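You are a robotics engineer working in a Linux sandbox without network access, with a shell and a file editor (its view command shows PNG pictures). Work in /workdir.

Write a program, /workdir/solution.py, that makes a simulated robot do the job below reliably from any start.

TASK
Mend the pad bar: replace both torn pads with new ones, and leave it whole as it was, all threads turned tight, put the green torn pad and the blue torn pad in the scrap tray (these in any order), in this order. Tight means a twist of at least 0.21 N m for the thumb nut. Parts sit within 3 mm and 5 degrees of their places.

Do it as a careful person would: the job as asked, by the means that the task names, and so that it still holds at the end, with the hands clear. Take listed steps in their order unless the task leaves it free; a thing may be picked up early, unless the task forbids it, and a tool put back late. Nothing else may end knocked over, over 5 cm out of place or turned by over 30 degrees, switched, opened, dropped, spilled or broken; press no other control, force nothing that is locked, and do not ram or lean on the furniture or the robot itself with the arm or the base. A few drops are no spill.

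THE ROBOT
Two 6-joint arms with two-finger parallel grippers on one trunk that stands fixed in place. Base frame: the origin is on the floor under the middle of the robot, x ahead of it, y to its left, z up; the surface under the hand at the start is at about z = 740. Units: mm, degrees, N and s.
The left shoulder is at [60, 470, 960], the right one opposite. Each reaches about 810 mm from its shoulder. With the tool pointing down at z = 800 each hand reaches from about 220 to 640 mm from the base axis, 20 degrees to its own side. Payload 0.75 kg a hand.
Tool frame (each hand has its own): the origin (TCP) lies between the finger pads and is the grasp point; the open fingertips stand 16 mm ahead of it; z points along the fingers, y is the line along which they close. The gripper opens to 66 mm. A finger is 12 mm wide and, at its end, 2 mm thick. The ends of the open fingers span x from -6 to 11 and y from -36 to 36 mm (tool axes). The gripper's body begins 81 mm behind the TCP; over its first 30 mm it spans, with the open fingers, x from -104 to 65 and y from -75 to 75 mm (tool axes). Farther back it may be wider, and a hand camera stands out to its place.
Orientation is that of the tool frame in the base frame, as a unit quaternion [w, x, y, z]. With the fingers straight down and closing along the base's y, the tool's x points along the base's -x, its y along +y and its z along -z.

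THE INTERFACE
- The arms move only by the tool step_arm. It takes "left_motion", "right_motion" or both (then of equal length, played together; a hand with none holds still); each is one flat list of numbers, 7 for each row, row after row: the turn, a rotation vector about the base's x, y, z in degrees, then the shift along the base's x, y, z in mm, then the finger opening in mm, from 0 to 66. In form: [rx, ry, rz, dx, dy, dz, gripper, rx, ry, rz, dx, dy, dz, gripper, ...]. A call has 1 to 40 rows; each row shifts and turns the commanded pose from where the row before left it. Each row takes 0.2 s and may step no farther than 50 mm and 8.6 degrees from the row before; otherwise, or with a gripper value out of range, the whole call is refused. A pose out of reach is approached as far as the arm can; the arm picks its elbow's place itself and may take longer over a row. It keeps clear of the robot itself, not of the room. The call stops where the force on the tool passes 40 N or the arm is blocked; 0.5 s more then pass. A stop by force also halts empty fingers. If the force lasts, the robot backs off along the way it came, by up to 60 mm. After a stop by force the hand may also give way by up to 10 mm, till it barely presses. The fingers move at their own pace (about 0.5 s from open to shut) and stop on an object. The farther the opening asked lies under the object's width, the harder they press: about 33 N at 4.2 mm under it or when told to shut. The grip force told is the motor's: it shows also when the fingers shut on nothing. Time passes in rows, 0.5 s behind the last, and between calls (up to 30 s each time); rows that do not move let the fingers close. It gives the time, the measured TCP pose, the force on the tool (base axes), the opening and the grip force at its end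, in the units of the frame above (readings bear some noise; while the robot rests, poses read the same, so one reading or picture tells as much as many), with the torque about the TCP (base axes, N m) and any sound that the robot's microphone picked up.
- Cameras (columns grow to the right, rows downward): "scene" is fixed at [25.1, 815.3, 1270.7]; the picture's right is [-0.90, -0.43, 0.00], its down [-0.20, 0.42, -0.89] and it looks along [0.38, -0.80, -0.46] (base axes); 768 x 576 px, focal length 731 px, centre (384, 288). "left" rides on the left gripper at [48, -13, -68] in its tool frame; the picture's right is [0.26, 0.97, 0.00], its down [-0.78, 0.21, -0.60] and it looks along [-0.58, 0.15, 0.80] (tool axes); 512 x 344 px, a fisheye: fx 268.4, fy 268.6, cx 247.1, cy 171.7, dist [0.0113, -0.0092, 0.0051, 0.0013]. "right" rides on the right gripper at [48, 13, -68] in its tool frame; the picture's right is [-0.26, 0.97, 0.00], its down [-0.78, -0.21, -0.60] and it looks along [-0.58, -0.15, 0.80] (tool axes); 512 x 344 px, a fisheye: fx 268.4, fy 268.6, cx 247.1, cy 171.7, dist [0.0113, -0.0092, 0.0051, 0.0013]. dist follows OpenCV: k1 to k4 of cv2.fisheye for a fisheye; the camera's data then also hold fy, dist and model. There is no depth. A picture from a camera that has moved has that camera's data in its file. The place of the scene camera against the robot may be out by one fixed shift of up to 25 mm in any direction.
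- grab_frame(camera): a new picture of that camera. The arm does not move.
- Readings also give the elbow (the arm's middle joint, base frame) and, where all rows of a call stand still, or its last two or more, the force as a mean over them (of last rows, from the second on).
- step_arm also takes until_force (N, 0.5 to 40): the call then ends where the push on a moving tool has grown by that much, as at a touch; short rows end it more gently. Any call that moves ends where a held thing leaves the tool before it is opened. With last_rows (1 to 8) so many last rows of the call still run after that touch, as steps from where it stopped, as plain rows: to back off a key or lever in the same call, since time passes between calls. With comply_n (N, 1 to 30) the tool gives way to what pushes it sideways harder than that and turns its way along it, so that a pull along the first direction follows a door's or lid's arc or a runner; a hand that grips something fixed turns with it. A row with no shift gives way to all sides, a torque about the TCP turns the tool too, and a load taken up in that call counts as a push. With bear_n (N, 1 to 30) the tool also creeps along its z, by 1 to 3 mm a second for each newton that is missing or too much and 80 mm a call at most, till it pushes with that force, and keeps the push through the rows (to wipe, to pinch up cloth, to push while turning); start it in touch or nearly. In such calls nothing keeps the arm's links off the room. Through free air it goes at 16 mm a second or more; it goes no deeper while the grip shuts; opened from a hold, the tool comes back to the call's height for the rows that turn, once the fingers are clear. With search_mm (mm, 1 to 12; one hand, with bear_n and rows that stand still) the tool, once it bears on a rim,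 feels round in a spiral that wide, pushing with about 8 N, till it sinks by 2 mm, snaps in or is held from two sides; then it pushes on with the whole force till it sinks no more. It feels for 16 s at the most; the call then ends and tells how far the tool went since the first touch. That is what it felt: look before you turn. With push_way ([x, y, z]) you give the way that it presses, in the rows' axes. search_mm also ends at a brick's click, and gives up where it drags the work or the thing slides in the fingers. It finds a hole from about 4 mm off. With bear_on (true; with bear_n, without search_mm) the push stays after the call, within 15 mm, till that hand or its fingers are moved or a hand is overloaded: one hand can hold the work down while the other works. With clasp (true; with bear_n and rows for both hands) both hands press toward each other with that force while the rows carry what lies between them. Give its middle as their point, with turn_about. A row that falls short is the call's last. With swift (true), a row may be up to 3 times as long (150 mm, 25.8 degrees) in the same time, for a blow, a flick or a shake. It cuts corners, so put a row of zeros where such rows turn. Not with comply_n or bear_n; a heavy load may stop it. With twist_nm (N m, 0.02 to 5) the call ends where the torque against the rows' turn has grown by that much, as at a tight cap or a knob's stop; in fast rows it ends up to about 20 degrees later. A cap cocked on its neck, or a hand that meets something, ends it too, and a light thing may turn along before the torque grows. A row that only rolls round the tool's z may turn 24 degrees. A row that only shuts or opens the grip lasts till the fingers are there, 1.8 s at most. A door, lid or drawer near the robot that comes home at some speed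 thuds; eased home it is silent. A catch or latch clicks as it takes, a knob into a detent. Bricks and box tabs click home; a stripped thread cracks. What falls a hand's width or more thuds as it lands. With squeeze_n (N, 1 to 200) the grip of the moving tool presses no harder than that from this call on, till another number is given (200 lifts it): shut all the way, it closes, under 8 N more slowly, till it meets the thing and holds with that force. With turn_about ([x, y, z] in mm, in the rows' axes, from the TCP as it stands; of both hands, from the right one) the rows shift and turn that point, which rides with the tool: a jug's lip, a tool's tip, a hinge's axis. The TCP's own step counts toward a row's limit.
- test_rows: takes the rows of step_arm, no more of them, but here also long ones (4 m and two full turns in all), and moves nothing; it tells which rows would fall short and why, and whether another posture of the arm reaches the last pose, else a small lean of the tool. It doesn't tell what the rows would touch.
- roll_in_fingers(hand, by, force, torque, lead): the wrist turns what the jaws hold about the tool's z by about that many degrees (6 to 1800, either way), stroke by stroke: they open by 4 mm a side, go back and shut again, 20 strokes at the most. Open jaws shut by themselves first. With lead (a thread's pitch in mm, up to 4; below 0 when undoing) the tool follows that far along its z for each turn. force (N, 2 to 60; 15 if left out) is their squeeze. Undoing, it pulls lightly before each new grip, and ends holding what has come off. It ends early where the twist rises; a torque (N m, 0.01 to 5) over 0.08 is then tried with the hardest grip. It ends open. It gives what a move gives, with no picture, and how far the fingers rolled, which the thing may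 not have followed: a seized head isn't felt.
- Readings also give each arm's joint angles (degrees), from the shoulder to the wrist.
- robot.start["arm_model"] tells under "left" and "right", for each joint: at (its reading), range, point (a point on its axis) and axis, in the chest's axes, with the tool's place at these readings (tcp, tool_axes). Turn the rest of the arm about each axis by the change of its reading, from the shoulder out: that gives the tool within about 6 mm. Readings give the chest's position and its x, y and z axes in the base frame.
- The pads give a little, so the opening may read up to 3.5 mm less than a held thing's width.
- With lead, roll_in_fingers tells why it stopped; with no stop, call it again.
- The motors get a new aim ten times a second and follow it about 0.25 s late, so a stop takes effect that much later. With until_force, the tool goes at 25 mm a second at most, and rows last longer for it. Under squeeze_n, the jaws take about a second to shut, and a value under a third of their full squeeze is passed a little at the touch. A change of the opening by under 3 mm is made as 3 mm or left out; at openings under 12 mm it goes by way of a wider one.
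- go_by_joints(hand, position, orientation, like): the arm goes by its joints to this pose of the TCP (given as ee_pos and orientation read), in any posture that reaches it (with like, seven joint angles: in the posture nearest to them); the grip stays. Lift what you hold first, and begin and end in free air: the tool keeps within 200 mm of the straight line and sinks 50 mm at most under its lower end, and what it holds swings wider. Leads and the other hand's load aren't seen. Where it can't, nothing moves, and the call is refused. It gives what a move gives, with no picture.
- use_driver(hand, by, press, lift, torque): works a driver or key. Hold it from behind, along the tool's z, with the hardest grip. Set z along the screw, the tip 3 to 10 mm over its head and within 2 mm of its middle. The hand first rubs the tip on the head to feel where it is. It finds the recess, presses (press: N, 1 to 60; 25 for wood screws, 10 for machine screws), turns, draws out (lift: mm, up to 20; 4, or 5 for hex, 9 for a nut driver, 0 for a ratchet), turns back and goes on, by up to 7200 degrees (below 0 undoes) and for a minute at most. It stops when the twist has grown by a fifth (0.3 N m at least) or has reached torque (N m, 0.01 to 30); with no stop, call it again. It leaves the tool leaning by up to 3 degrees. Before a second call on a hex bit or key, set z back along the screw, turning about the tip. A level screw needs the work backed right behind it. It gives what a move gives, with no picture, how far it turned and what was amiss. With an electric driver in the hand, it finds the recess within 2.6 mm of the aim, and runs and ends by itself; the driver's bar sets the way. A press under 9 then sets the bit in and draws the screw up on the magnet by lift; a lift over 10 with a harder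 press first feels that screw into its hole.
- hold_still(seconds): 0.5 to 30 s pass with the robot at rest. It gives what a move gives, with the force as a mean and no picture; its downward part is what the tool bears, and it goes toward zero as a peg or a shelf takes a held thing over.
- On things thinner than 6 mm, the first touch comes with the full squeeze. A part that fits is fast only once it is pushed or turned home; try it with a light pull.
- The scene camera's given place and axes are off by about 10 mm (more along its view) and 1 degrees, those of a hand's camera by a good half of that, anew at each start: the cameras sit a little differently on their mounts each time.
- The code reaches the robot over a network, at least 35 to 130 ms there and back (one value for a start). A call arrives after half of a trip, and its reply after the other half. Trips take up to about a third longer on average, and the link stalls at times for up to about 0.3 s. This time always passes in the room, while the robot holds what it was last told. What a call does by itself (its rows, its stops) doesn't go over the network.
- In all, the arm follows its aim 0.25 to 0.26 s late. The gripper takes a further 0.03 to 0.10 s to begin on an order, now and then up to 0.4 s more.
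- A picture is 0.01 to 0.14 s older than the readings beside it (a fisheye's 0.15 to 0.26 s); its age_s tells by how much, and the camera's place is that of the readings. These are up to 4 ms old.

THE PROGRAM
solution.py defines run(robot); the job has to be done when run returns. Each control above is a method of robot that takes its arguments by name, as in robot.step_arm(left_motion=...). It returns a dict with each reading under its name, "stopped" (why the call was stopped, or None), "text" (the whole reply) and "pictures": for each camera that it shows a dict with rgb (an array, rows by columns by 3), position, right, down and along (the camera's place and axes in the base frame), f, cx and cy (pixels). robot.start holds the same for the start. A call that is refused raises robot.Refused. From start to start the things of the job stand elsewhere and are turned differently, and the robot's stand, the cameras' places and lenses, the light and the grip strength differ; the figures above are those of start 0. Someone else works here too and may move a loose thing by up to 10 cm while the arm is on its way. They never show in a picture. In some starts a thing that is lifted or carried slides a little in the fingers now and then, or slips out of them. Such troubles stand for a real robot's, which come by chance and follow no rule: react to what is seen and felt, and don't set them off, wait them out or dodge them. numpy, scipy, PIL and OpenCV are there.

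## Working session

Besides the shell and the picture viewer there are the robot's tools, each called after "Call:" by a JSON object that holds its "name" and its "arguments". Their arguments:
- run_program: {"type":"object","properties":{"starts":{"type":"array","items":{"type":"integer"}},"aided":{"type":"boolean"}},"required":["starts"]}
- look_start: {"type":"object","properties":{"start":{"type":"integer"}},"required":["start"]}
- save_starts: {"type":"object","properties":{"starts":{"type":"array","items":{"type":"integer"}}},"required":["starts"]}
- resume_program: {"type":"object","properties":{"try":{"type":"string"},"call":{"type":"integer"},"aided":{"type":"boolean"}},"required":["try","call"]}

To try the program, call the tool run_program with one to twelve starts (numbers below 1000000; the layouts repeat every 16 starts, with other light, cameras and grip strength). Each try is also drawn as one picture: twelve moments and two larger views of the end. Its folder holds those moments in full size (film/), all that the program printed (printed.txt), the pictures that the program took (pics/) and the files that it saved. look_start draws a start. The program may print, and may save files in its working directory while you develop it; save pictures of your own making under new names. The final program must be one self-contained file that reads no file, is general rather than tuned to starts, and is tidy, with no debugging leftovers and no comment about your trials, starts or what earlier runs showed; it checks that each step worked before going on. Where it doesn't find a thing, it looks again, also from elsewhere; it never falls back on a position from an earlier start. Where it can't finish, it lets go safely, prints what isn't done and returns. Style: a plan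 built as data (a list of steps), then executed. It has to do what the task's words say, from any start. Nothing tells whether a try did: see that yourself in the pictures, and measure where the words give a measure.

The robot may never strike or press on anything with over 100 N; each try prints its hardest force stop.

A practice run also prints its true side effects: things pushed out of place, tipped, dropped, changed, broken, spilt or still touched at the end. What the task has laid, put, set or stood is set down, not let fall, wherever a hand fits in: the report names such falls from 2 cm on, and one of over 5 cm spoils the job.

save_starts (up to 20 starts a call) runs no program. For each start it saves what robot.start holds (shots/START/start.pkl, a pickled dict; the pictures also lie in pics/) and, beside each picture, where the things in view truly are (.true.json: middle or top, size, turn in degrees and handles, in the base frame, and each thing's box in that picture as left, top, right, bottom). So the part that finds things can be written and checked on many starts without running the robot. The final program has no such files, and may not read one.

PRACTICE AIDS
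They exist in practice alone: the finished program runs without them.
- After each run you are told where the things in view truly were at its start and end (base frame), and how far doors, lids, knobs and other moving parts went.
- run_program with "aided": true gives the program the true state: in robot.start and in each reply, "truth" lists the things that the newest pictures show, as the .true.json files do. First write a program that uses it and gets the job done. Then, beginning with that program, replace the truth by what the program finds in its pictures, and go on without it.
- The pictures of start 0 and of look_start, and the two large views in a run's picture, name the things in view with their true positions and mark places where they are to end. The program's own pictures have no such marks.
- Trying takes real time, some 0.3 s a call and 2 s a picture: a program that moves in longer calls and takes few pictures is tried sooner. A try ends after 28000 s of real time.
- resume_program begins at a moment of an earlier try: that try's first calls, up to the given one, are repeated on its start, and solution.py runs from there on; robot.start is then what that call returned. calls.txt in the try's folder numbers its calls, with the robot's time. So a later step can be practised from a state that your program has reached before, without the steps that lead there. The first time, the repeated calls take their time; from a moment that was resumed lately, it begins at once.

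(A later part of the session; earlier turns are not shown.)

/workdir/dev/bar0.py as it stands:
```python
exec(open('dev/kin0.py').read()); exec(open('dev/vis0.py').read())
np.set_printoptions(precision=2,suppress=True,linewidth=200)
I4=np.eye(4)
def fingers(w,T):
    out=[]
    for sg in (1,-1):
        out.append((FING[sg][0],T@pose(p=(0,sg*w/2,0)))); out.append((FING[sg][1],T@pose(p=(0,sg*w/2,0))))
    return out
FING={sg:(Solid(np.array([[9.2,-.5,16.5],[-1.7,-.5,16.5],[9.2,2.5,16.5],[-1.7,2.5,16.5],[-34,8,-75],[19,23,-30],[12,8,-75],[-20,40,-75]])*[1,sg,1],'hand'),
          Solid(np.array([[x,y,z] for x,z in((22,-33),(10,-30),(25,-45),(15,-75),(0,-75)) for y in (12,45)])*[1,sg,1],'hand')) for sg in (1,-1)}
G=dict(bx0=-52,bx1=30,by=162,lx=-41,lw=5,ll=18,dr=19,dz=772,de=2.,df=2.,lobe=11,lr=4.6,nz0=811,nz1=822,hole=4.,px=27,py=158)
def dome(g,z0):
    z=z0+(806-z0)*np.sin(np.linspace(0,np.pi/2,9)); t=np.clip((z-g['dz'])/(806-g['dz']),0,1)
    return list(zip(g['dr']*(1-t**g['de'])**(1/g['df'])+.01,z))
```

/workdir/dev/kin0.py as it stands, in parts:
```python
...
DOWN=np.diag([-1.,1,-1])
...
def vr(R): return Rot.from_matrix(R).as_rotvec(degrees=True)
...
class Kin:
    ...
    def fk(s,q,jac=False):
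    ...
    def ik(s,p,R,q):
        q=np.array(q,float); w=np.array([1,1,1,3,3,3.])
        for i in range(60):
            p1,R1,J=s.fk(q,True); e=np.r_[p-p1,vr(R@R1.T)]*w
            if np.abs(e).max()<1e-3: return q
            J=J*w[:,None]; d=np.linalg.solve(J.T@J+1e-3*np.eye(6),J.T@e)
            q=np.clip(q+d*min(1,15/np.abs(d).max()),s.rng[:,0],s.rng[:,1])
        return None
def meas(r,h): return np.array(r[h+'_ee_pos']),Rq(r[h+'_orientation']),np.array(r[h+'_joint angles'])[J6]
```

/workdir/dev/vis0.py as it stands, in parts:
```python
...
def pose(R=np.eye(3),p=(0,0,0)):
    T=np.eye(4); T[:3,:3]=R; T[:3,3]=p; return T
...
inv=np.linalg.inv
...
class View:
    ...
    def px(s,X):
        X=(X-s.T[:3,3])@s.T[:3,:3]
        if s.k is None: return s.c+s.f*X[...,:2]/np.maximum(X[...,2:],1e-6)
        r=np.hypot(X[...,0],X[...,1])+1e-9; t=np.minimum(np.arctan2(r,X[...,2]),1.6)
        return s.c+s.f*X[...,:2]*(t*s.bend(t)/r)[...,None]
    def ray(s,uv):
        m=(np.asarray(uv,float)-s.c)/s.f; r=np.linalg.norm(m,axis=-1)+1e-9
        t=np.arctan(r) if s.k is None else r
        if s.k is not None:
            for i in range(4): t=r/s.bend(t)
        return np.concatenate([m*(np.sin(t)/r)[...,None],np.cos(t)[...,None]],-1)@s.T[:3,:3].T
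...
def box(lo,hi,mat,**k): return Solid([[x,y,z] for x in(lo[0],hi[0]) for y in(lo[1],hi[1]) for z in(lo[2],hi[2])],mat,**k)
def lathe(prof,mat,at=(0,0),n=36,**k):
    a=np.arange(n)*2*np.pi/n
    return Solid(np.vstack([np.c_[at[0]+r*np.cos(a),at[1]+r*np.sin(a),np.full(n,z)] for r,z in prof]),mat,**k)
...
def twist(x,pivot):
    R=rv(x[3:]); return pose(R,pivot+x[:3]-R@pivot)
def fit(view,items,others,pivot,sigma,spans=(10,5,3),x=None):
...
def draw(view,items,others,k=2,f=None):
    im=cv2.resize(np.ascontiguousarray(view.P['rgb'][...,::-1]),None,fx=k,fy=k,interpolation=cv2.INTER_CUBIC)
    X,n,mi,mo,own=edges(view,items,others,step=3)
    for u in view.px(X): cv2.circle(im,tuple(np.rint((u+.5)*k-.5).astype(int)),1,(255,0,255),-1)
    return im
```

View /tmp/a.png

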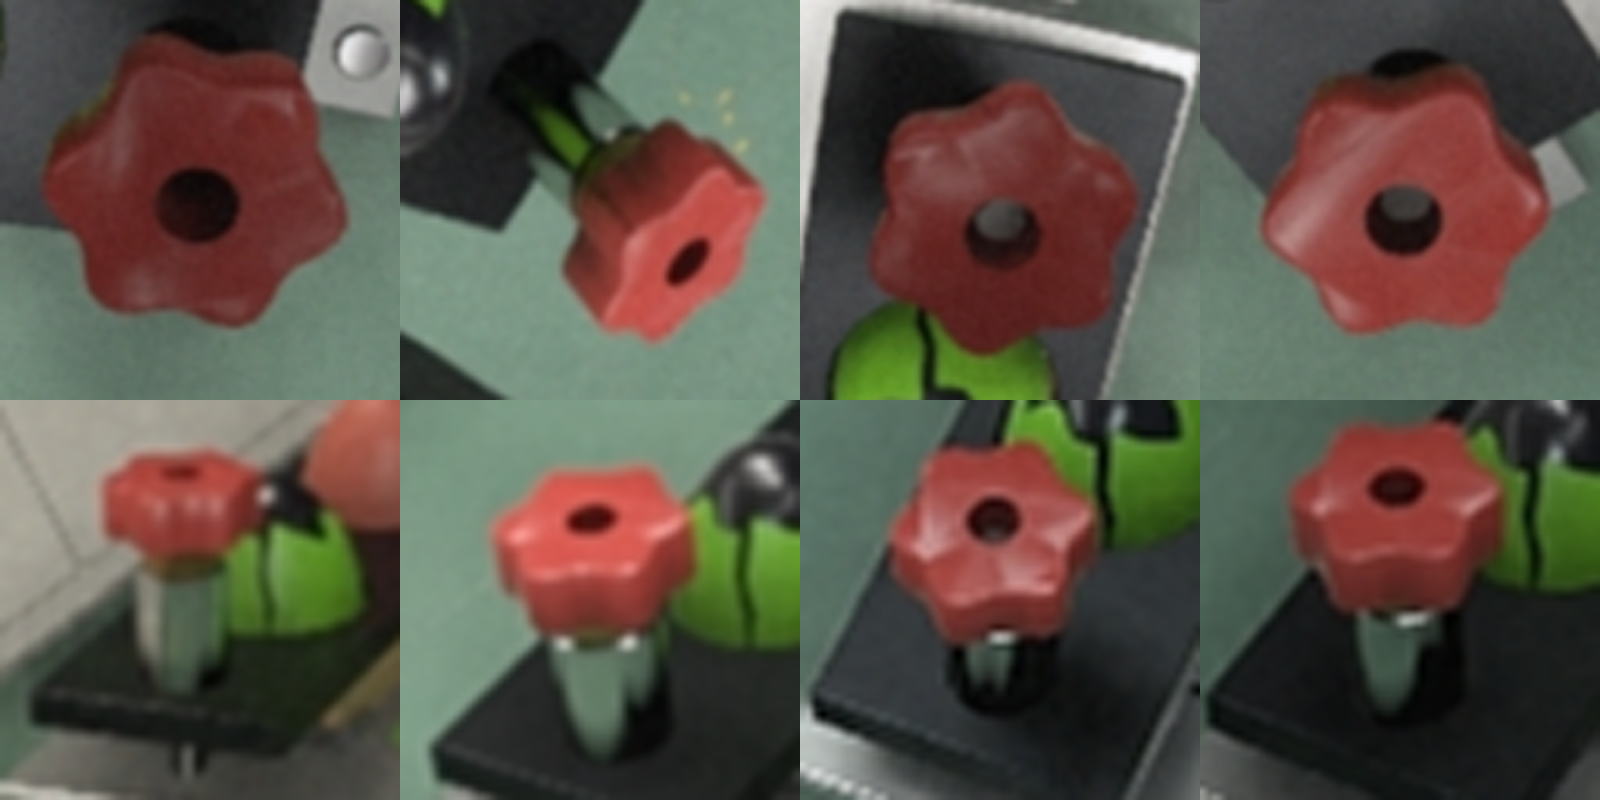

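```bash
cd /workdir; cat >> dev/bar0.py <<'EOF'
G=dict(bx0=-47.5,bx1=30,by=160,lx=-38,lw=6,ll=20,dr=19,dz=772,de=2.,df=2.,lobe=11.5,lr=4.,core=13.,nz0=811,nz1=822.5,hz=823,hole=4.,px=27,py=158,ew=10,ey=180,ez=743)
def nut(g,y):
    m=[lathe([(g['core'],g['nz0']),(g['core'],g['nz1'])],'red',(0,y),n=24)]
    for a in np.radians(np.arange(30,390,60)): m.append(lathe([(g['lr'],g['nz0']),(g['lr'],g['nz1'])],'red',(g['lobe']*np.cos(a),y+g['lobe']*np.sin(a)),n=12))
    return m+[lathe([(g['hole'],g['hz']-.1),(g['hole'],g['hz'])],'black',(0,y),n=24),lathe([(7,804),(7,811)],'x',(0,y),use=False,n=12)]
def base(g):
    m=[box((g['bx0'],-g['by'],759.9),(g['bx1'],g['by'],760),'metal'),box((g['bx0'],-g['by'],740),(g['bx1'],g['by'],759.8),'table',use=False)]
    for y,c in zip((96,32,-32,-96),('green','red','white','blue')):
        if c!='white': m.append(box((g['lx']-g['lw'],y-g['ll'],760.1),(g['lx']+g['lw'],y+g['ll'],760.2),c))
    for s in (1,-1): m.append(box((-g['ew'],s*g['by'],g['ez']-.1),(g['ew'],s*g['ey'],g['ez']),'metal'))
    return m
def model(g):
    m=base(g)+[box((-g['px'],-g['py'],772),(g['px'],g['py'],780),'black'),box((-28,-124,760),(28,124,766),'x',use=False),box((-24,-120,760),(24,120,772),'x',use=False)]
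    for y,c in zip((96,32,-32,-96),('green','red','white','blue')):
        m.append(lathe(dome(g,780),c,(0,y),n=24))
    for y in (142,-142): m+=nut(g,y)+[lathe([(9,780),(9,804)],'x',(0,y),use=False,n=12)]
    return m
def sil(sol,o,d):
    front=sol.eq[:,:3]@o+sol.eq[:,3]>0
    e=sol.ends[front[sol.faces[:,0]]!=front[sol.faces[:,1]]]
    n=np.cross(e[:,0]-o,e[:,1]-e[:,0]); n*=np.sign(n@(o-sol.mid))[:,None]/np.linalg.norm(n,axis=1)[:,None]
    return (d@n.T).max(1)*268
EOF
cat > dev/ba.py <<'EOF'
exec(open('dev/bar0.py').read())
mounts=pickle.load(open('dev/mounts.pkl','rb'))
V=[]
for st in (9,6,15):
    D=pickle.load(open(f'runs/004_start{st}/log.pkl','rb')); bar=D['bar']*[1,1,0]
    for l in D['log']:
        if l['tag'] in('rand','hyst') and l['pic'] is not None:
            h=l['h'];p,R,q=meas(l['r'],h); T=pose(R,p-bar); v=View(l['pic'],T@mounts[st,h]); V.append(dict(v=v,st=st,h=h,mount=mounts[st,h],read=T,l=l,bar=bar))
free=['bx0','bx1','by','lx','lw','ll','dr','dz','de','df','lobe','lr','core','nz0','nz1','hz','hole','ew','ey','ez','px','py']
for it in range(4):
    M=model(G); items=[(s,I4) for s in M]; MM=[model({**G,k:G[k]+.02}) for k in free]
    H=np.eye(len(free))*.5; b=np.zeros(len(free)); used=0; rms=[]
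    for d in V:
        v=d['v']; T=v.T@inv(d['mount']); F=fingers(66,T)
        f=fit(v,items,F,T[:3,3],[8,8,8,4,4,4],spans=(30,30,20,10,5,3) if it==0 else (8,4,3))
        v.T=inv(f['D'])@v.T; d['f']={k:f[k] for k in('n','tot','rms','cov')}
        if f['n']<120 or f['n']<.5*f['tot']: continue
        used+=1; rms.append(f['rms'])
        u=v.px(f['X0'])-f['nrm']*f['r'][:,None]; dc=v.ray(u)@v.T[:3,:3]; own=f['own']
        def res(M,T):
            r=np.zeros(len(own))
            for i in np.unique(own): r[own==i]=sil(M[i],T[:3,3],dc[own==i]@T[:3,:3].T)
            return r
        r=res(M,v.T); Jp=np.column_stack([(res(M,twist(e,T[:3,3])@v.T)-r)/.01 for e in np.eye(6)*.01]); Jg=np.column_stack([(res(m,v.T)-r)/.02 for m in MM])
        w=1/(1+(r/(1.5 if it<2 else .7))**2)**2; A=(Jp.T*w)@Jp+np.eye(6)*.01; B=(Jp.T*w)@Jg
        H+=(Jg.T*w)@Jg-B.T@np.linalg.solve(A,B); b+=(Jg.T*w)@r-B.T@np.linalg.solve(A,(Jp.T*w)@r)
    H[-1,-1]+=1e6
    dx=-np.linalg.solve(H,b)
    for k,x in zip(free,dx): G[k]+=np.clip(x,-3,3) if k not in('de','df') else np.clip(x,-.3,.3)
    print(used,len(V),np.mean(rms),{k:round(float(G[k]),2) for k in free})
print(np.array(dome(G,772)))
pickle.dump([dict(st=d['st'],h=d['h'],true=d['v'].T@inv(d['mount']),read=d['read'],r=d['l']['r'],qc=d['l']['qc'],tag=d['l']['tag'],f=d['f'],bar=d['bar']) for d in V],open('dev/poses.pkl','wb'))
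ims=[draw(d['v'],items,fingers(66,d['v'].T@inv(d['mount'])),k=2)[:420] for d in V[5:130:22]]
cv2.imwrite('/tmp/a.png',np.vstack([np.hstack(ims[2*k:2*k+2]) for k in range(3)]))
EOF
time python3 dev/ba.py
```

```text
125 129 0.43173385444495416 {'bx0': -47.23, 'bx1': 31.09, 'by': 160.52, 'lx': -38.5, 'lw': 5.51, 'll': 19.93, 'dr': 19.56, 'dz': 770.83, 'de': 1.78, 'df': 2.3, 'lobe': 11.04, 'lr': 4.65, 'core': 13.49, 'nz0': 812.08, 'nz1': 822.91, 'hz': 823.47, 'hole': 4.08, 'ew': 11.12, 'ey': 180.51, 'ez': 742.98, 'px': 26.79, 'py': 158.0}
128 129 0.3451994573358287 {'bx0': -47.17, 'bx1': 31.71, 'by': 160.66, 'lx': -38.54, 'lw': 5.45, 'll': 19.95, 'dr': 20.13, 'dz': 769.67, 'de': 1.57, 'df': 2.53, 'lobe': 10.84, 'lr': 4.94, 'core': 13.7, 'nz0': 812.63, 'nz1': 823.04, 'hz': 823.93, 'hole': 4.17, 'ew': 11.45, 'ey': 180.82, 'ez': 743.19, 'px': 26.8, 'py': 158.0}
128 129 0.3487969379281213 {'bx0': -47.14, 'bx1': 32.03, 'by': 160.63, 'lx': -38.53, 'lw': 5.44, 'll': 19.94, 'dr': 20.23, 'dz': 769.26, 'de': 1.55, 'df': 2.58, 'lobe': 10.86, 'lr': 4.95, 'core': 13.75, 'nz0': 812.69, 'nz1': 823.02, 'hz': 823.92, 'hole': 4.15, 'ew': 11.47, 'ey': 180.93, 'ez': 743.27, 'px': 26.83, 'py': 158.0}
128 129 0.35151781615014466 {'bx0': -47.13, 'bx1': 32.28, 'by': 160.62, 'lx': -38.52, 'lw': 5.44, 'll': 19.93, 'dr': 20.33, 'dz': 768.93, 'de': 1.53, 'df': 2.6, 'lobe': 10.89, 'lr': 4.93, 'core': 13.75, 'nz0': 812.75, 'nz1': 823.03, 'hz': 824.01, 'hole': 4.18, 'ew': 11.47, 'ey': 181.04, 'ez': 743.29, 'px': 26.85, 'py': 158.0}
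[[ 20.17 772.  ]
 [ 19.29 778.63]
 [ 17.94 785.01]
 [ 16.18 790.89]
 [ 14.03 796.04]
 [ 11.49 800.27]
 [  8.55 803.41]
 [  5.07 805.35]
 [  0.01 806.  ]]
real	0m42.733s
user	0m41.214s
sys	0m1.695s
```

View /tmp/a.png

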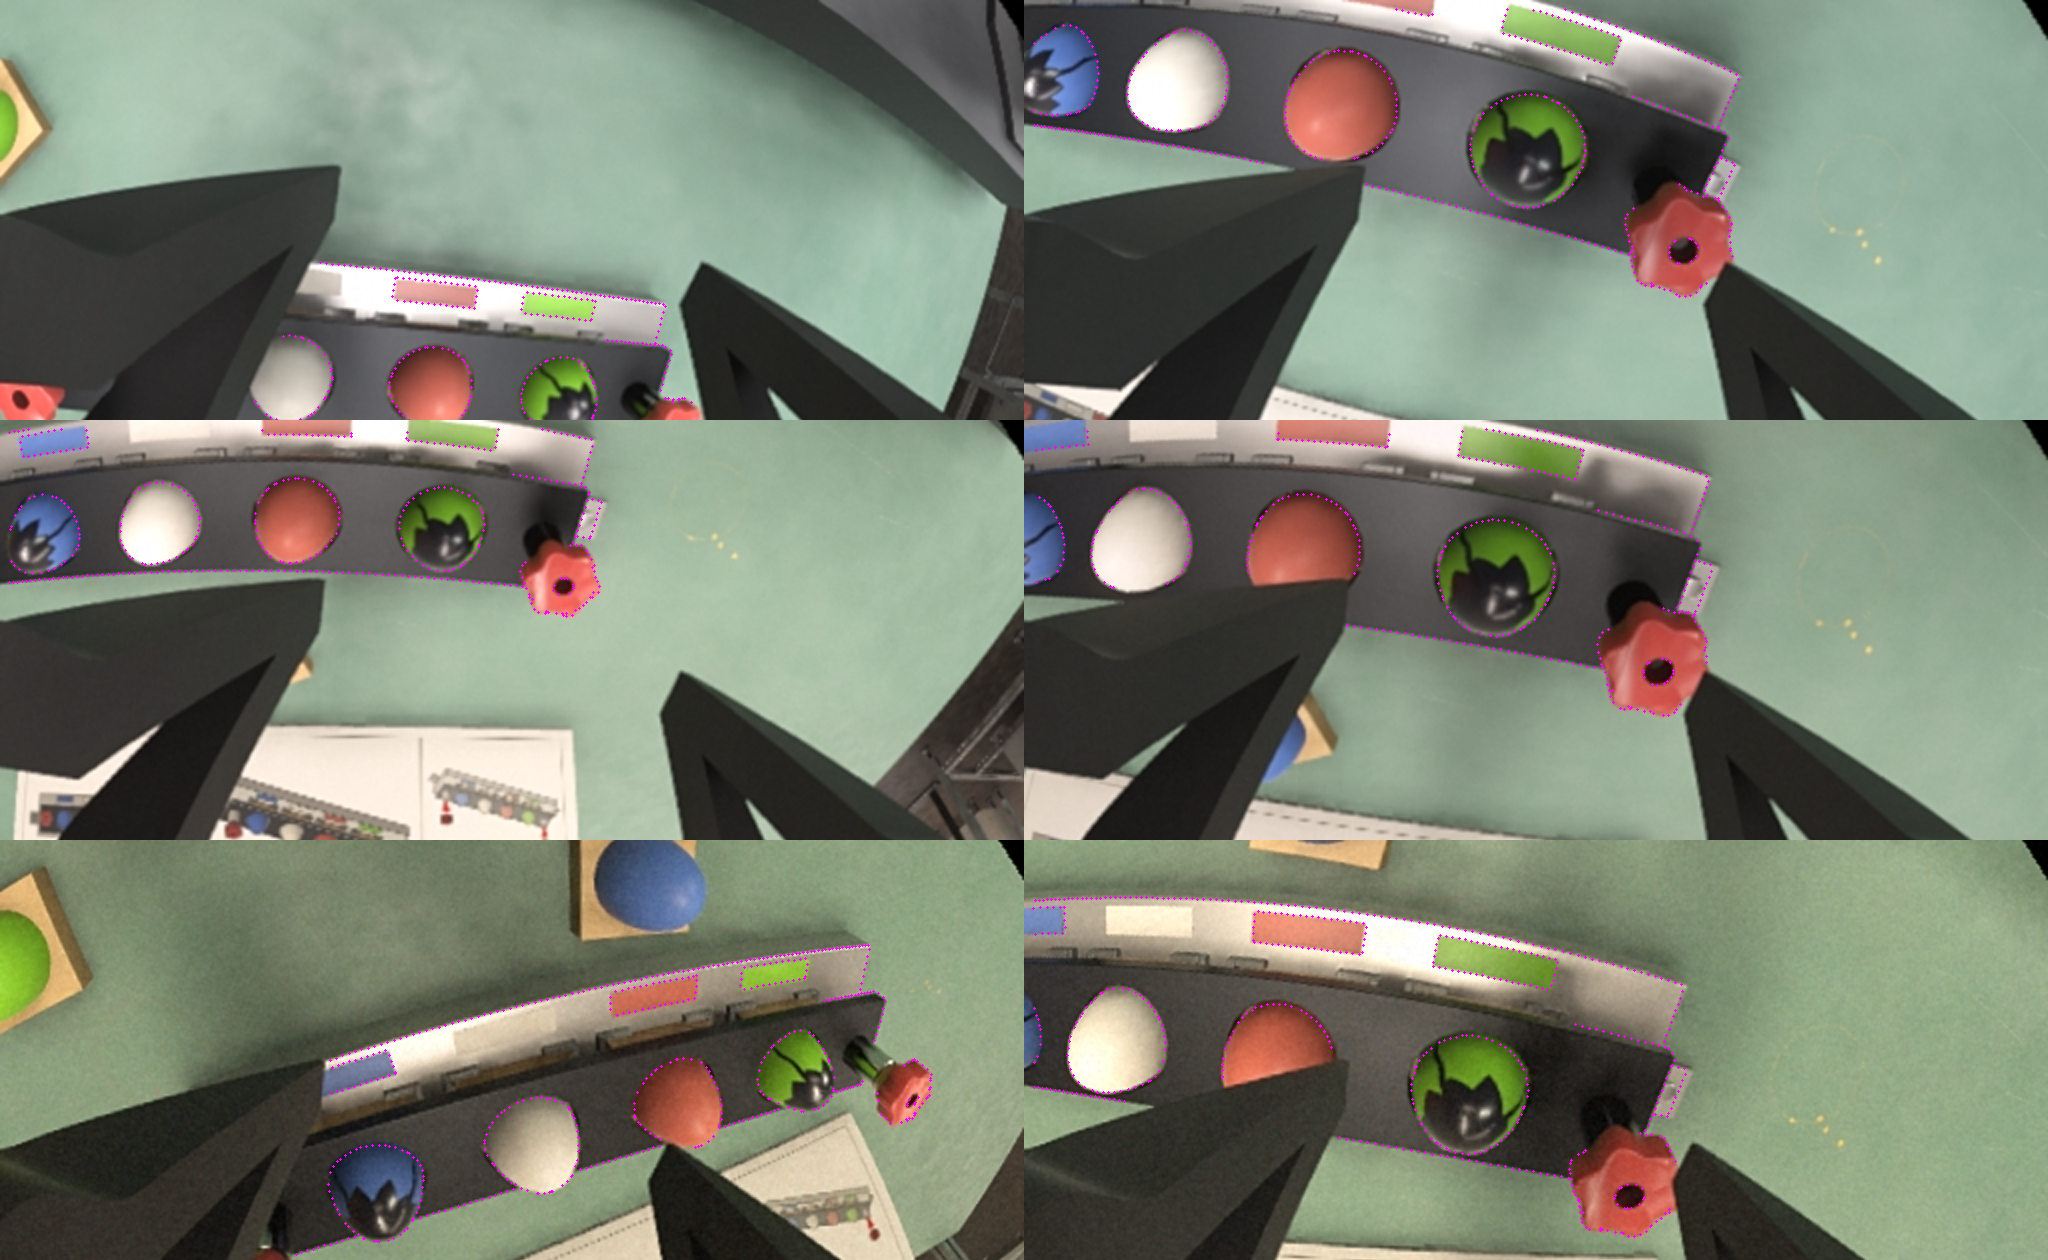

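```bash
cd /workdir; cat > dev/an3.py <<'EOF'
exec(open('dev/bar0.py').read())
np.set_printoptions(precision=2,suppress=True,linewidth=200,floatmode='fixed',sign=' ')
PP=pickle.load(open('dev/poses.pkl','rb'))
for st in (9,6,15):
    D=pickle.load(open(f'runs/004_start{st}/log.pkl','rb'))
    for h in ('left','right'):
        K=Kin(D['start'],h); A=[];B=[];W=[];Q=[];tags=[];EE=[]
        for d in PP:
            if d['st']!=st or d['h']!=h or d['f']['n']<120: continue
            p,R,q=meas(d['r'],h); q=K.ik(p,R,q); _,_,J=K.fk(q,True)
            e=np.r_[d['true'][:3,3]-d['read'][:3,3],vr(d['true'][:3,:3]@R.T)]
            dq=np.linalg.solve(J,e)
            if st==15 and h=='left': print(d['tag'][0],q.round().astype(int),e,dq,np.sqrt(np.diag(d['f']['cov']))[[0,3,4]])
            Z=np.zeros((3,3)); 
            r=(p-K.pt[1]); rr=np.hypot(r[0],r[1])
            A.append(np.hstack([J,np.block([[R,Z],[Z,R]]),J[:,1:3]*(rr-450)/100])); B.append(e); tags.append(d['tag'])
        A=np.array(A);B=np.array(B); w=np.array([1,1,1,3,3,3.])
        print(st,h,len(A),'mean',B.mean(0),'std',B.std(0))
        for n in (6,12,14):
            a=(A[:,:,:n]*w[:,None]).reshape(-1,n); x=np.linalg.solve(a.T@a+np.eye(n)*.1,a.T@(B*w).ravel()); print('   ',x,'res',(B-A[:,:,:n]@x).std(0))
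EOF
python3 dev/an3.py
```

```text
9 left 30 mean [-2.78 -5.90  2.01 -2.56 -0.14  0.77] std [ 1.32  0.75  1.17  0.30  0.44  0.45]
    [ 0.10 -0.91  1.04  1.51 -2.23  0.45] res [ 0.59  1.16  0.79  0.21  0.21  0.18]
    [ 0.28 -0.64  0.73  1.36 -1.93  0.33 -0.68  0.94 -0.65  0.41 -0.02 -0.33] res [ 0.54  0.91  0.69  0.20  0.20  0.16]
    [ 0.27 -0.71  0.87  1.30 -2.09  0.34 -0.52  0.72 -0.71  0.37  0.07 -0.34 -0.12  0.21] res [ 0.57  0.78  0.68  0.22  0.19  0.16]
9 right 12 mean [ 0.15  3.75  1.48  0.22 -0.99  0.74] std [ 0.87  0.89  1.29  0.27  0.29  0.26]
    [ 0.48  0.09 -0.45 -0.81 -0.43 -0.15] res [ 0.71  0.68  0.78  0.25  0.25  0.20]
    [ 0.60  0.03 -0.16 -1.00 -0.54  0.00 -0.94  0.46 -0.90 -0.20  0.19 -0.00] res [ 0.63  0.54  0.65  0.24  0.21  0.19]
    [ 0.61 -0.05 -0.14 -1.00 -0.46  0.00 -1.02  0.41 -0.64 -0.20  0.19  0.00  0.11 -0.13] res [ 0.60  0.55  0.62  0.24  0.21  0.19]
6 left 31 mean [ 2.70 -2.08 -1.02  1.38 -3.68 -2.88] std [ 1.10  2.44  2.21  0.62  0.49  0.56]
    [ 1.75 -0.07  0.30 -4.24 -1.52  0.84] res [ 1.00  0.63  0.60  0.16  0.17  0.15]
    [ 1.70  0.10  0.54 -4.24 -1.85  0.39  0.02 -0.67 -2.44  0.05 -0.06 -0.39] res [ 0.80  0.63  0.42  0.17  0.16  0.13]
    [ 1.72  0.14  0.41 -4.23 -1.76  0.40 -0.16 -0.56 -2.03  0.04 -0.06 -0.40  0.13 -0.12] res [ 0.67  0.71  0.38  0.17  0.17  0.13]
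6 right 12 mean [ 2.92 -4.99  4.95 -0.78  1.94 -2.77] std [ 0.60  0.59  1.79  0.35  0.21  0.28]
    [-0.88  0.21 -1.36  1.31  2.44  1.96] res [ 0.54  0.91  1.22  0.16  0.14  0.22]
    [-0.84 -0.12 -0.33  1.16  1.63  1.01 -0.49  0.89 -2.10  0.19  0.32  1.01] res [ 0.41  0.59  1.23  0.13  0.14  0.15]
    [-0.82 -0.37  0.08  1.18  1.68  1.01 -0.71  0.74 -2.60  0.17  0.28  1.01  0.28 -0.42] res [ 0.42  0.38  1.22  0.13  0.14  0.15]
r [ 51  38  63   9  89  35] [ 3.92  5.07  0.52  1.78 -0.22 -1.88] [-0.08  0.86 -1.62 -1.62  2.25 -1.35] [ 0.86  0.18  0.34]
r [ 55  36  64   1  76  82] [ 4.45  5.08  0.11  1.81 -0.15 -1.91] [-0.33  0.76 -1.45 -1.05  2.11 -2.02] [ 0.79  0.21  0.31]
r [ 54  49  39   6  93  53] [ 3.42  4.42  0.67  1.83 -0.53 -1.14] [-0.01  1.17 -2.42 -1.52  2.52 -0.96] [ 0.68  0.15  0.24]
r [ 52  34  73  11  79  53] [ 4.15  4.92 -0.28  1.65 -0.36 -2.10] [-0.13  0.74 -1.32 -1.62  1.97 -1.45] [ 1.11  0.18  0.51]
r [  44    8  119   14   44   23] [ 1.72  3.45 -0.17  1.99  0.36 -2.28] [-0.17  0.72 -1.38 -1.73  2.53 -0.96] [ 0.72  0.18  0.44]
r [ 57  28  90   0  70   5] [ 4.63  4.62  1.26  1.91 -0.14 -1.91] [-0.19  0.62 -1.18 -1.52  2.08 -1.42] [ 0.38  0.10  0.25]
r [ 51  12  99 -12  73  53] [ 5.60  4.31  2.48  2.16  0.14 -1.73] [-0.35  0.80 -1.40 -1.32  2.01 -2.04] [ 1.12  0.27  0.36]
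r [ 66  38  70 -13  79  46] [ 5.38  5.02  2.36  1.91 -0.56 -1.72] [-0.22  0.24 -0.60 -1.45  1.51 -1.86] [ 0.55  0.12  0.32]
r [ 48  16  98  10  59  75] [ 2.90  4.88 -0.87  2.01 -0.27 -2.13] [-0.15  0.63 -1.06 -1.66  1.97 -1.31] [ 0.75  0.20  0.31]
r [ 43  10 102  -5  64  12] [ 3.65  3.50  0.66  2.36  0.24 -1.66] [-0.01  0.99 -1.53 -1.50  2.21 -1.31] [ 0.95  0.20  0.31]
r [ 54  32  67   7  95  88] [ 4.20  5.66  1.17  1.81 -0.35 -1.85] [-0.06  0.62 -1.18 -1.78  2.01 -1.44] [ 1.14  0.21  0.38]
r [ 55  21  87  -9  72 116] [ 3.90  5.11  1.26  2.29 -0.72 -1.68] [ 0.06  0.39 -0.66 -1.92  1.58 -1.27] [ 1.11  0.31  0.38]
r [ 58  40  59  10  71   0] [ 4.20  3.72 -1.15  1.96 -0.21 -1.57] [-0.26  1.28 -2.40 -1.08  2.91 -1.22] [ 0.87  0.37  0.33]
r [  40   19  102    0   70   33] [ 2.90  3.82  2.00  2.22  0.38 -2.08] [ 0.24  0.82 -1.52 -1.94  2.41 -0.83] [ 0.65  0.27  0.32]
r [ 48  31  81  19  71  31] [ 2.19  5.51 -1.03  1.60 -0.22 -2.21] [-0.12  0.58 -1.05 -1.63  1.99 -1.17] [ 0.81  0.20  0.40]
r [ 67  33  66 -14  75 114] [ 5.49  4.32  1.70  2.14 -0.67 -1.42] [-0.27  0.58 -1.22 -1.19  1.91 -2.03] [ 1.37  0.23  0.43]
r [ 65  44  52 -13  80  77] [ 4.28  4.31  2.10  1.93 -0.93 -1.36] [-0.05  0.39 -0.95 -1.50  1.60 -1.66] [ 0.82  0.13  0.30]
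r [52 38 64 -4 93 72] [ 4.25  4.51  2.06  1.83 -0.27 -1.66] [-0.02  0.65 -1.27 -1.73  1.81 -1.48] [ 0.83  0.21  0.34]
r [  54   41   59   18   83  107] [ 2.65  5.57 -1.11  1.79 -0.65 -2.02] [ 0.01  0.67 -1.29 -1.77  2.13 -1.11] [ 0.59  0.14  0.24]
r [ 46  23  94  18  71 -12] [ 2.49  4.14 -0.28  1.74  0.22 -2.06] [-0.05  0.91 -1.54 -1.63  2.37 -0.78] [ 0.54  0.12  0.25]
r [ 65  40  68 -19  79  42] [ 4.94  4.14  2.66  1.96 -0.53 -1.60] [-0.14  0.31 -0.70 -1.44  1.44 -1.83] [ 0.47  0.11  0.30]
r [60 40 57 -8 87 67] [ 4.86  4.61  1.90  1.96 -0.46 -1.47] [-0.15  0.69 -1.40 -1.48  1.96 -1.74] [ 0.69  0.13  0.26]
h [  43   19  106    2   56   43] [ 2.77  4.53  0.67  1.83  0.29 -2.33] [-0.16  0.58 -1.11 -1.46  2.04 -1.59] [ 0.53  0.20  0.34]
h [  43   19  105    1   57   43] [ 2.89  4.43  0.98  1.72  0.50 -2.27] [-0.25  0.62 -1.20 -1.21  2.15 -1.82] [ 0.50  0.20  0.31]
h [  42   18  105    0   58   42] [ 3.12  4.33  1.09  1.81  0.61 -2.22] [-0.27  0.73 -1.39 -1.17  2.33 -1.84] [ 0.49  0.18  0.28]
h [ 41  18 104  -1  59  41] [ 2.75  4.09  0.92  1.93  0.45 -2.14] [-0.12  0.70 -1.30 -1.35  2.18 -1.58] [ 0.48  0.18  0.25]
h [ 40  17 102  -1  60  39] [ 3.25  4.02  0.56  1.92  0.37 -2.10] [-0.13  0.78 -1.32 -1.37  2.03 -1.60] [ 0.53  0.20  0.25]
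h [ 41  17 103  -1  59  40] [ 2.85  4.21  0.88  1.95  0.35 -2.11] [-0.12  0.68 -1.27 -1.38  2.11 -1.58] [ 0.49  0.16  0.23]
h [  41   17  103    0   59   41] [ 3.04  4.35  0.87  1.92  0.31 -2.09] [-0.15  0.67 -1.26 -1.43  2.10 -1.49] [ 0.51  0.16  0.26]
h [  42   18  105    1   57   42] [ 2.92  4.34  0.84  1.93  0.45 -2.23] [-0.18  0.71 -1.34 -1.37  2.29 -1.63] [ 0.49  0.16  0.27]
h [  43   19  106    2   56   43] [ 2.52  4.62  0.58  1.85  0.30 -2.29] [-0.14  0.57 -1.07 -1.47  2.03 -1.54] [ 0.54  0.19  0.33]
15 left 31 mean [ 3.62  4.50  0.82  1.92 -0.07 -1.91] std [ 1.01  0.55  1.04  0.17  0.43  0.31]
    [-0.11  0.62 -1.16 -1.52  1.95 -1.45] res [ 0.43  0.71  0.42  0.19  0.21  0.21]
    [ 0.01  0.56 -0.84 -1.68  1.67 -0.64 -0.88 -0.23 -1.16  0.09  0.19  0.64] res [ 0.43  0.61  0.41  0.17  0.18  0.20]
    [ 0.01  0.71 -0.98 -1.64  1.78 -0.65 -0.85 -0.04 -1.57  0.14  0.09  0.65 -0.03 -0.08] res [ 0.41  0.62  0.33  0.15  0.18  0.20]
15 right 12 mean [ 0.41  4.00  2.44 -0.12 -1.33  2.19] std [ 0.48  0.85  1.34  0.22  0.23  0.40]
    [ 0.55  0.29 -0.98 -1.15 -0.01 -1.59] res [ 0.57  1.05  0.55  0.17  0.13  0.32]
    [ 0.66 -0.02 -0.24 -1.27 -0.51 -0.73 -1.35  0.56 -0.72  0.12  0.22 -0.73] res [ 0.61  0.62  0.47  0.15  0.14  0.29]
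    [ 0.67 -0.23  0.15 -1.25 -0.56 -0.73 -1.46  0.48 -1.07  0.13  0.20 -0.73  0.19 -0.30] res [ 0.59  0.59  0.47  0.15  0.14  0.29]
```

```bash
cd /workdir; cat > dev/an4.py <<'EOF'
exec(open('dev/bar0.py').read())
np.set_printoptions(precision=2,suppress=True,linewidth=200,floatmode='fixed',sign=' ')
for st in (9,6,15):
    D=pickle.load(open(f'runs/004_start{st}/log.pkl','rb'))
    for h in ('left','right'):
        K=Kin(D['start'],h); A=[];B=[]; qp=K.q0
        for l in D['log']:
            if l['h']!=h: continue
            p,R,q=meas(l['r'],h); q=K.ik(p,R,q); _,_,J=K.fk(q,True); Ji=inv(J)
            s=np.sign(q-qp); big=abs(q-qp)>2.5; qp=q
            if l['tag'] in('hyst','finger'): continue
            Z=np.zeros((3,3)); Mo=Ji@np.block([[np.eye(3),Z],[Z,R]])
            grav=J[2]*180/np.pi/400
            a=np.hstack([-Mo,np.diag(s),np.eye(6),np.diag(grav)[:,[1,2,4]]])
            A.append(a*big[:,None]);B.append((l['qc']-q)*big)
        A=np.array(A);B=np.array(B); a=A.reshape(-1,21); x=np.linalg.solve(a.T@a+np.diag([.002]*3+[.02]*9+[.3]*6+[.05]*3),a.T@B.ravel())
        print(st,h,'off',x[:6],'start tilt',vr(K.R0.T@DOWN),'\n   band',x[6:12],'c',x[12:18],'g',x[18:],'res',(B-A@x).std(0))
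EOF
python3 dev/an4.py
```

```text
9 left off [ 1.91 -1.37  6.62  0.90 -0.99 -0.19] start tilt [ 0.94 -0.96 -0.11] 
   band [ 0.30  0.75  0.54  0.20  0.07  0.36] c [-0.17  0.85 -0.57  0.08 -0.19 -0.01] g [ 1.41  0.02  0.56] res [ 0.13  0.20  0.32  0.12  0.22  0.18]
9 right off [ 0.17  2.03  7.52 -0.63 -0.98 -0.14] start tilt [-0.56 -1.05  0.14] 
   band [ 0.17  0.77  0.65  0.21  0.13  0.22] c [ 0.19  0.37 -0.43  0.09  0.06  0.01] g [ 1.10  0.42  0.22] res [ 0.12  0.18  0.24  0.10  0.18  0.20]
6 left off [ 0.49 -0.18  9.27  0.87 -1.15 -0.00] start tilt [ 0.70 -0.93 -0.23] 
   band [ 0.23  0.50  0.54  0.22  0.08  0.38] c [ 0.01 -0.30  0.10 -0.11  0.03 -0.00] g [ 0.72  0.88  0.05] res [ 0.15  0.18  0.27  0.13  0.19  0.25]
6 right off [ 0.95  0.95  9.03 -1.38 -0.78  0.27] start tilt [-1.08 -0.81  0.30] 
   band [ 0.24  0.71  0.54  0.13  0.14  0.34] c [-0.24  0.75 -0.44  0.19 -0.20 -0.02] g [ 1.22  0.49  0.25] res [ 0.13  0.36  0.51  0.14  0.28  0.15]
15 left off [ 0.59 -0.06  8.49  1.05 -0.98 -0.02] start tilt [ 0.95 -0.75 -0.29] 
   band [ 0.18  0.63  0.48  0.24  0.14  0.41] c [-0.05  0.22  0.11 -0.11 -0.07 -0.00] g [ 1.15  0.72  0.15] res [ 0.16  0.26  0.34  0.14  0.25  0.25]
15 right off [ 0.91  1.19  7.07 -0.95 -0.94 -0.00] start tilt [-0.72 -0.87  0.35] 
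   band [ 0.15  0.65  0.30  0.10  0.07  0.35] c [ 0.01  0.26 -0.05  0.04 -0.15  0.00] g [ 0.97  0.51  0.61] res [ 0.15  0.29  0.43  0.07  0.24  0.17]
```

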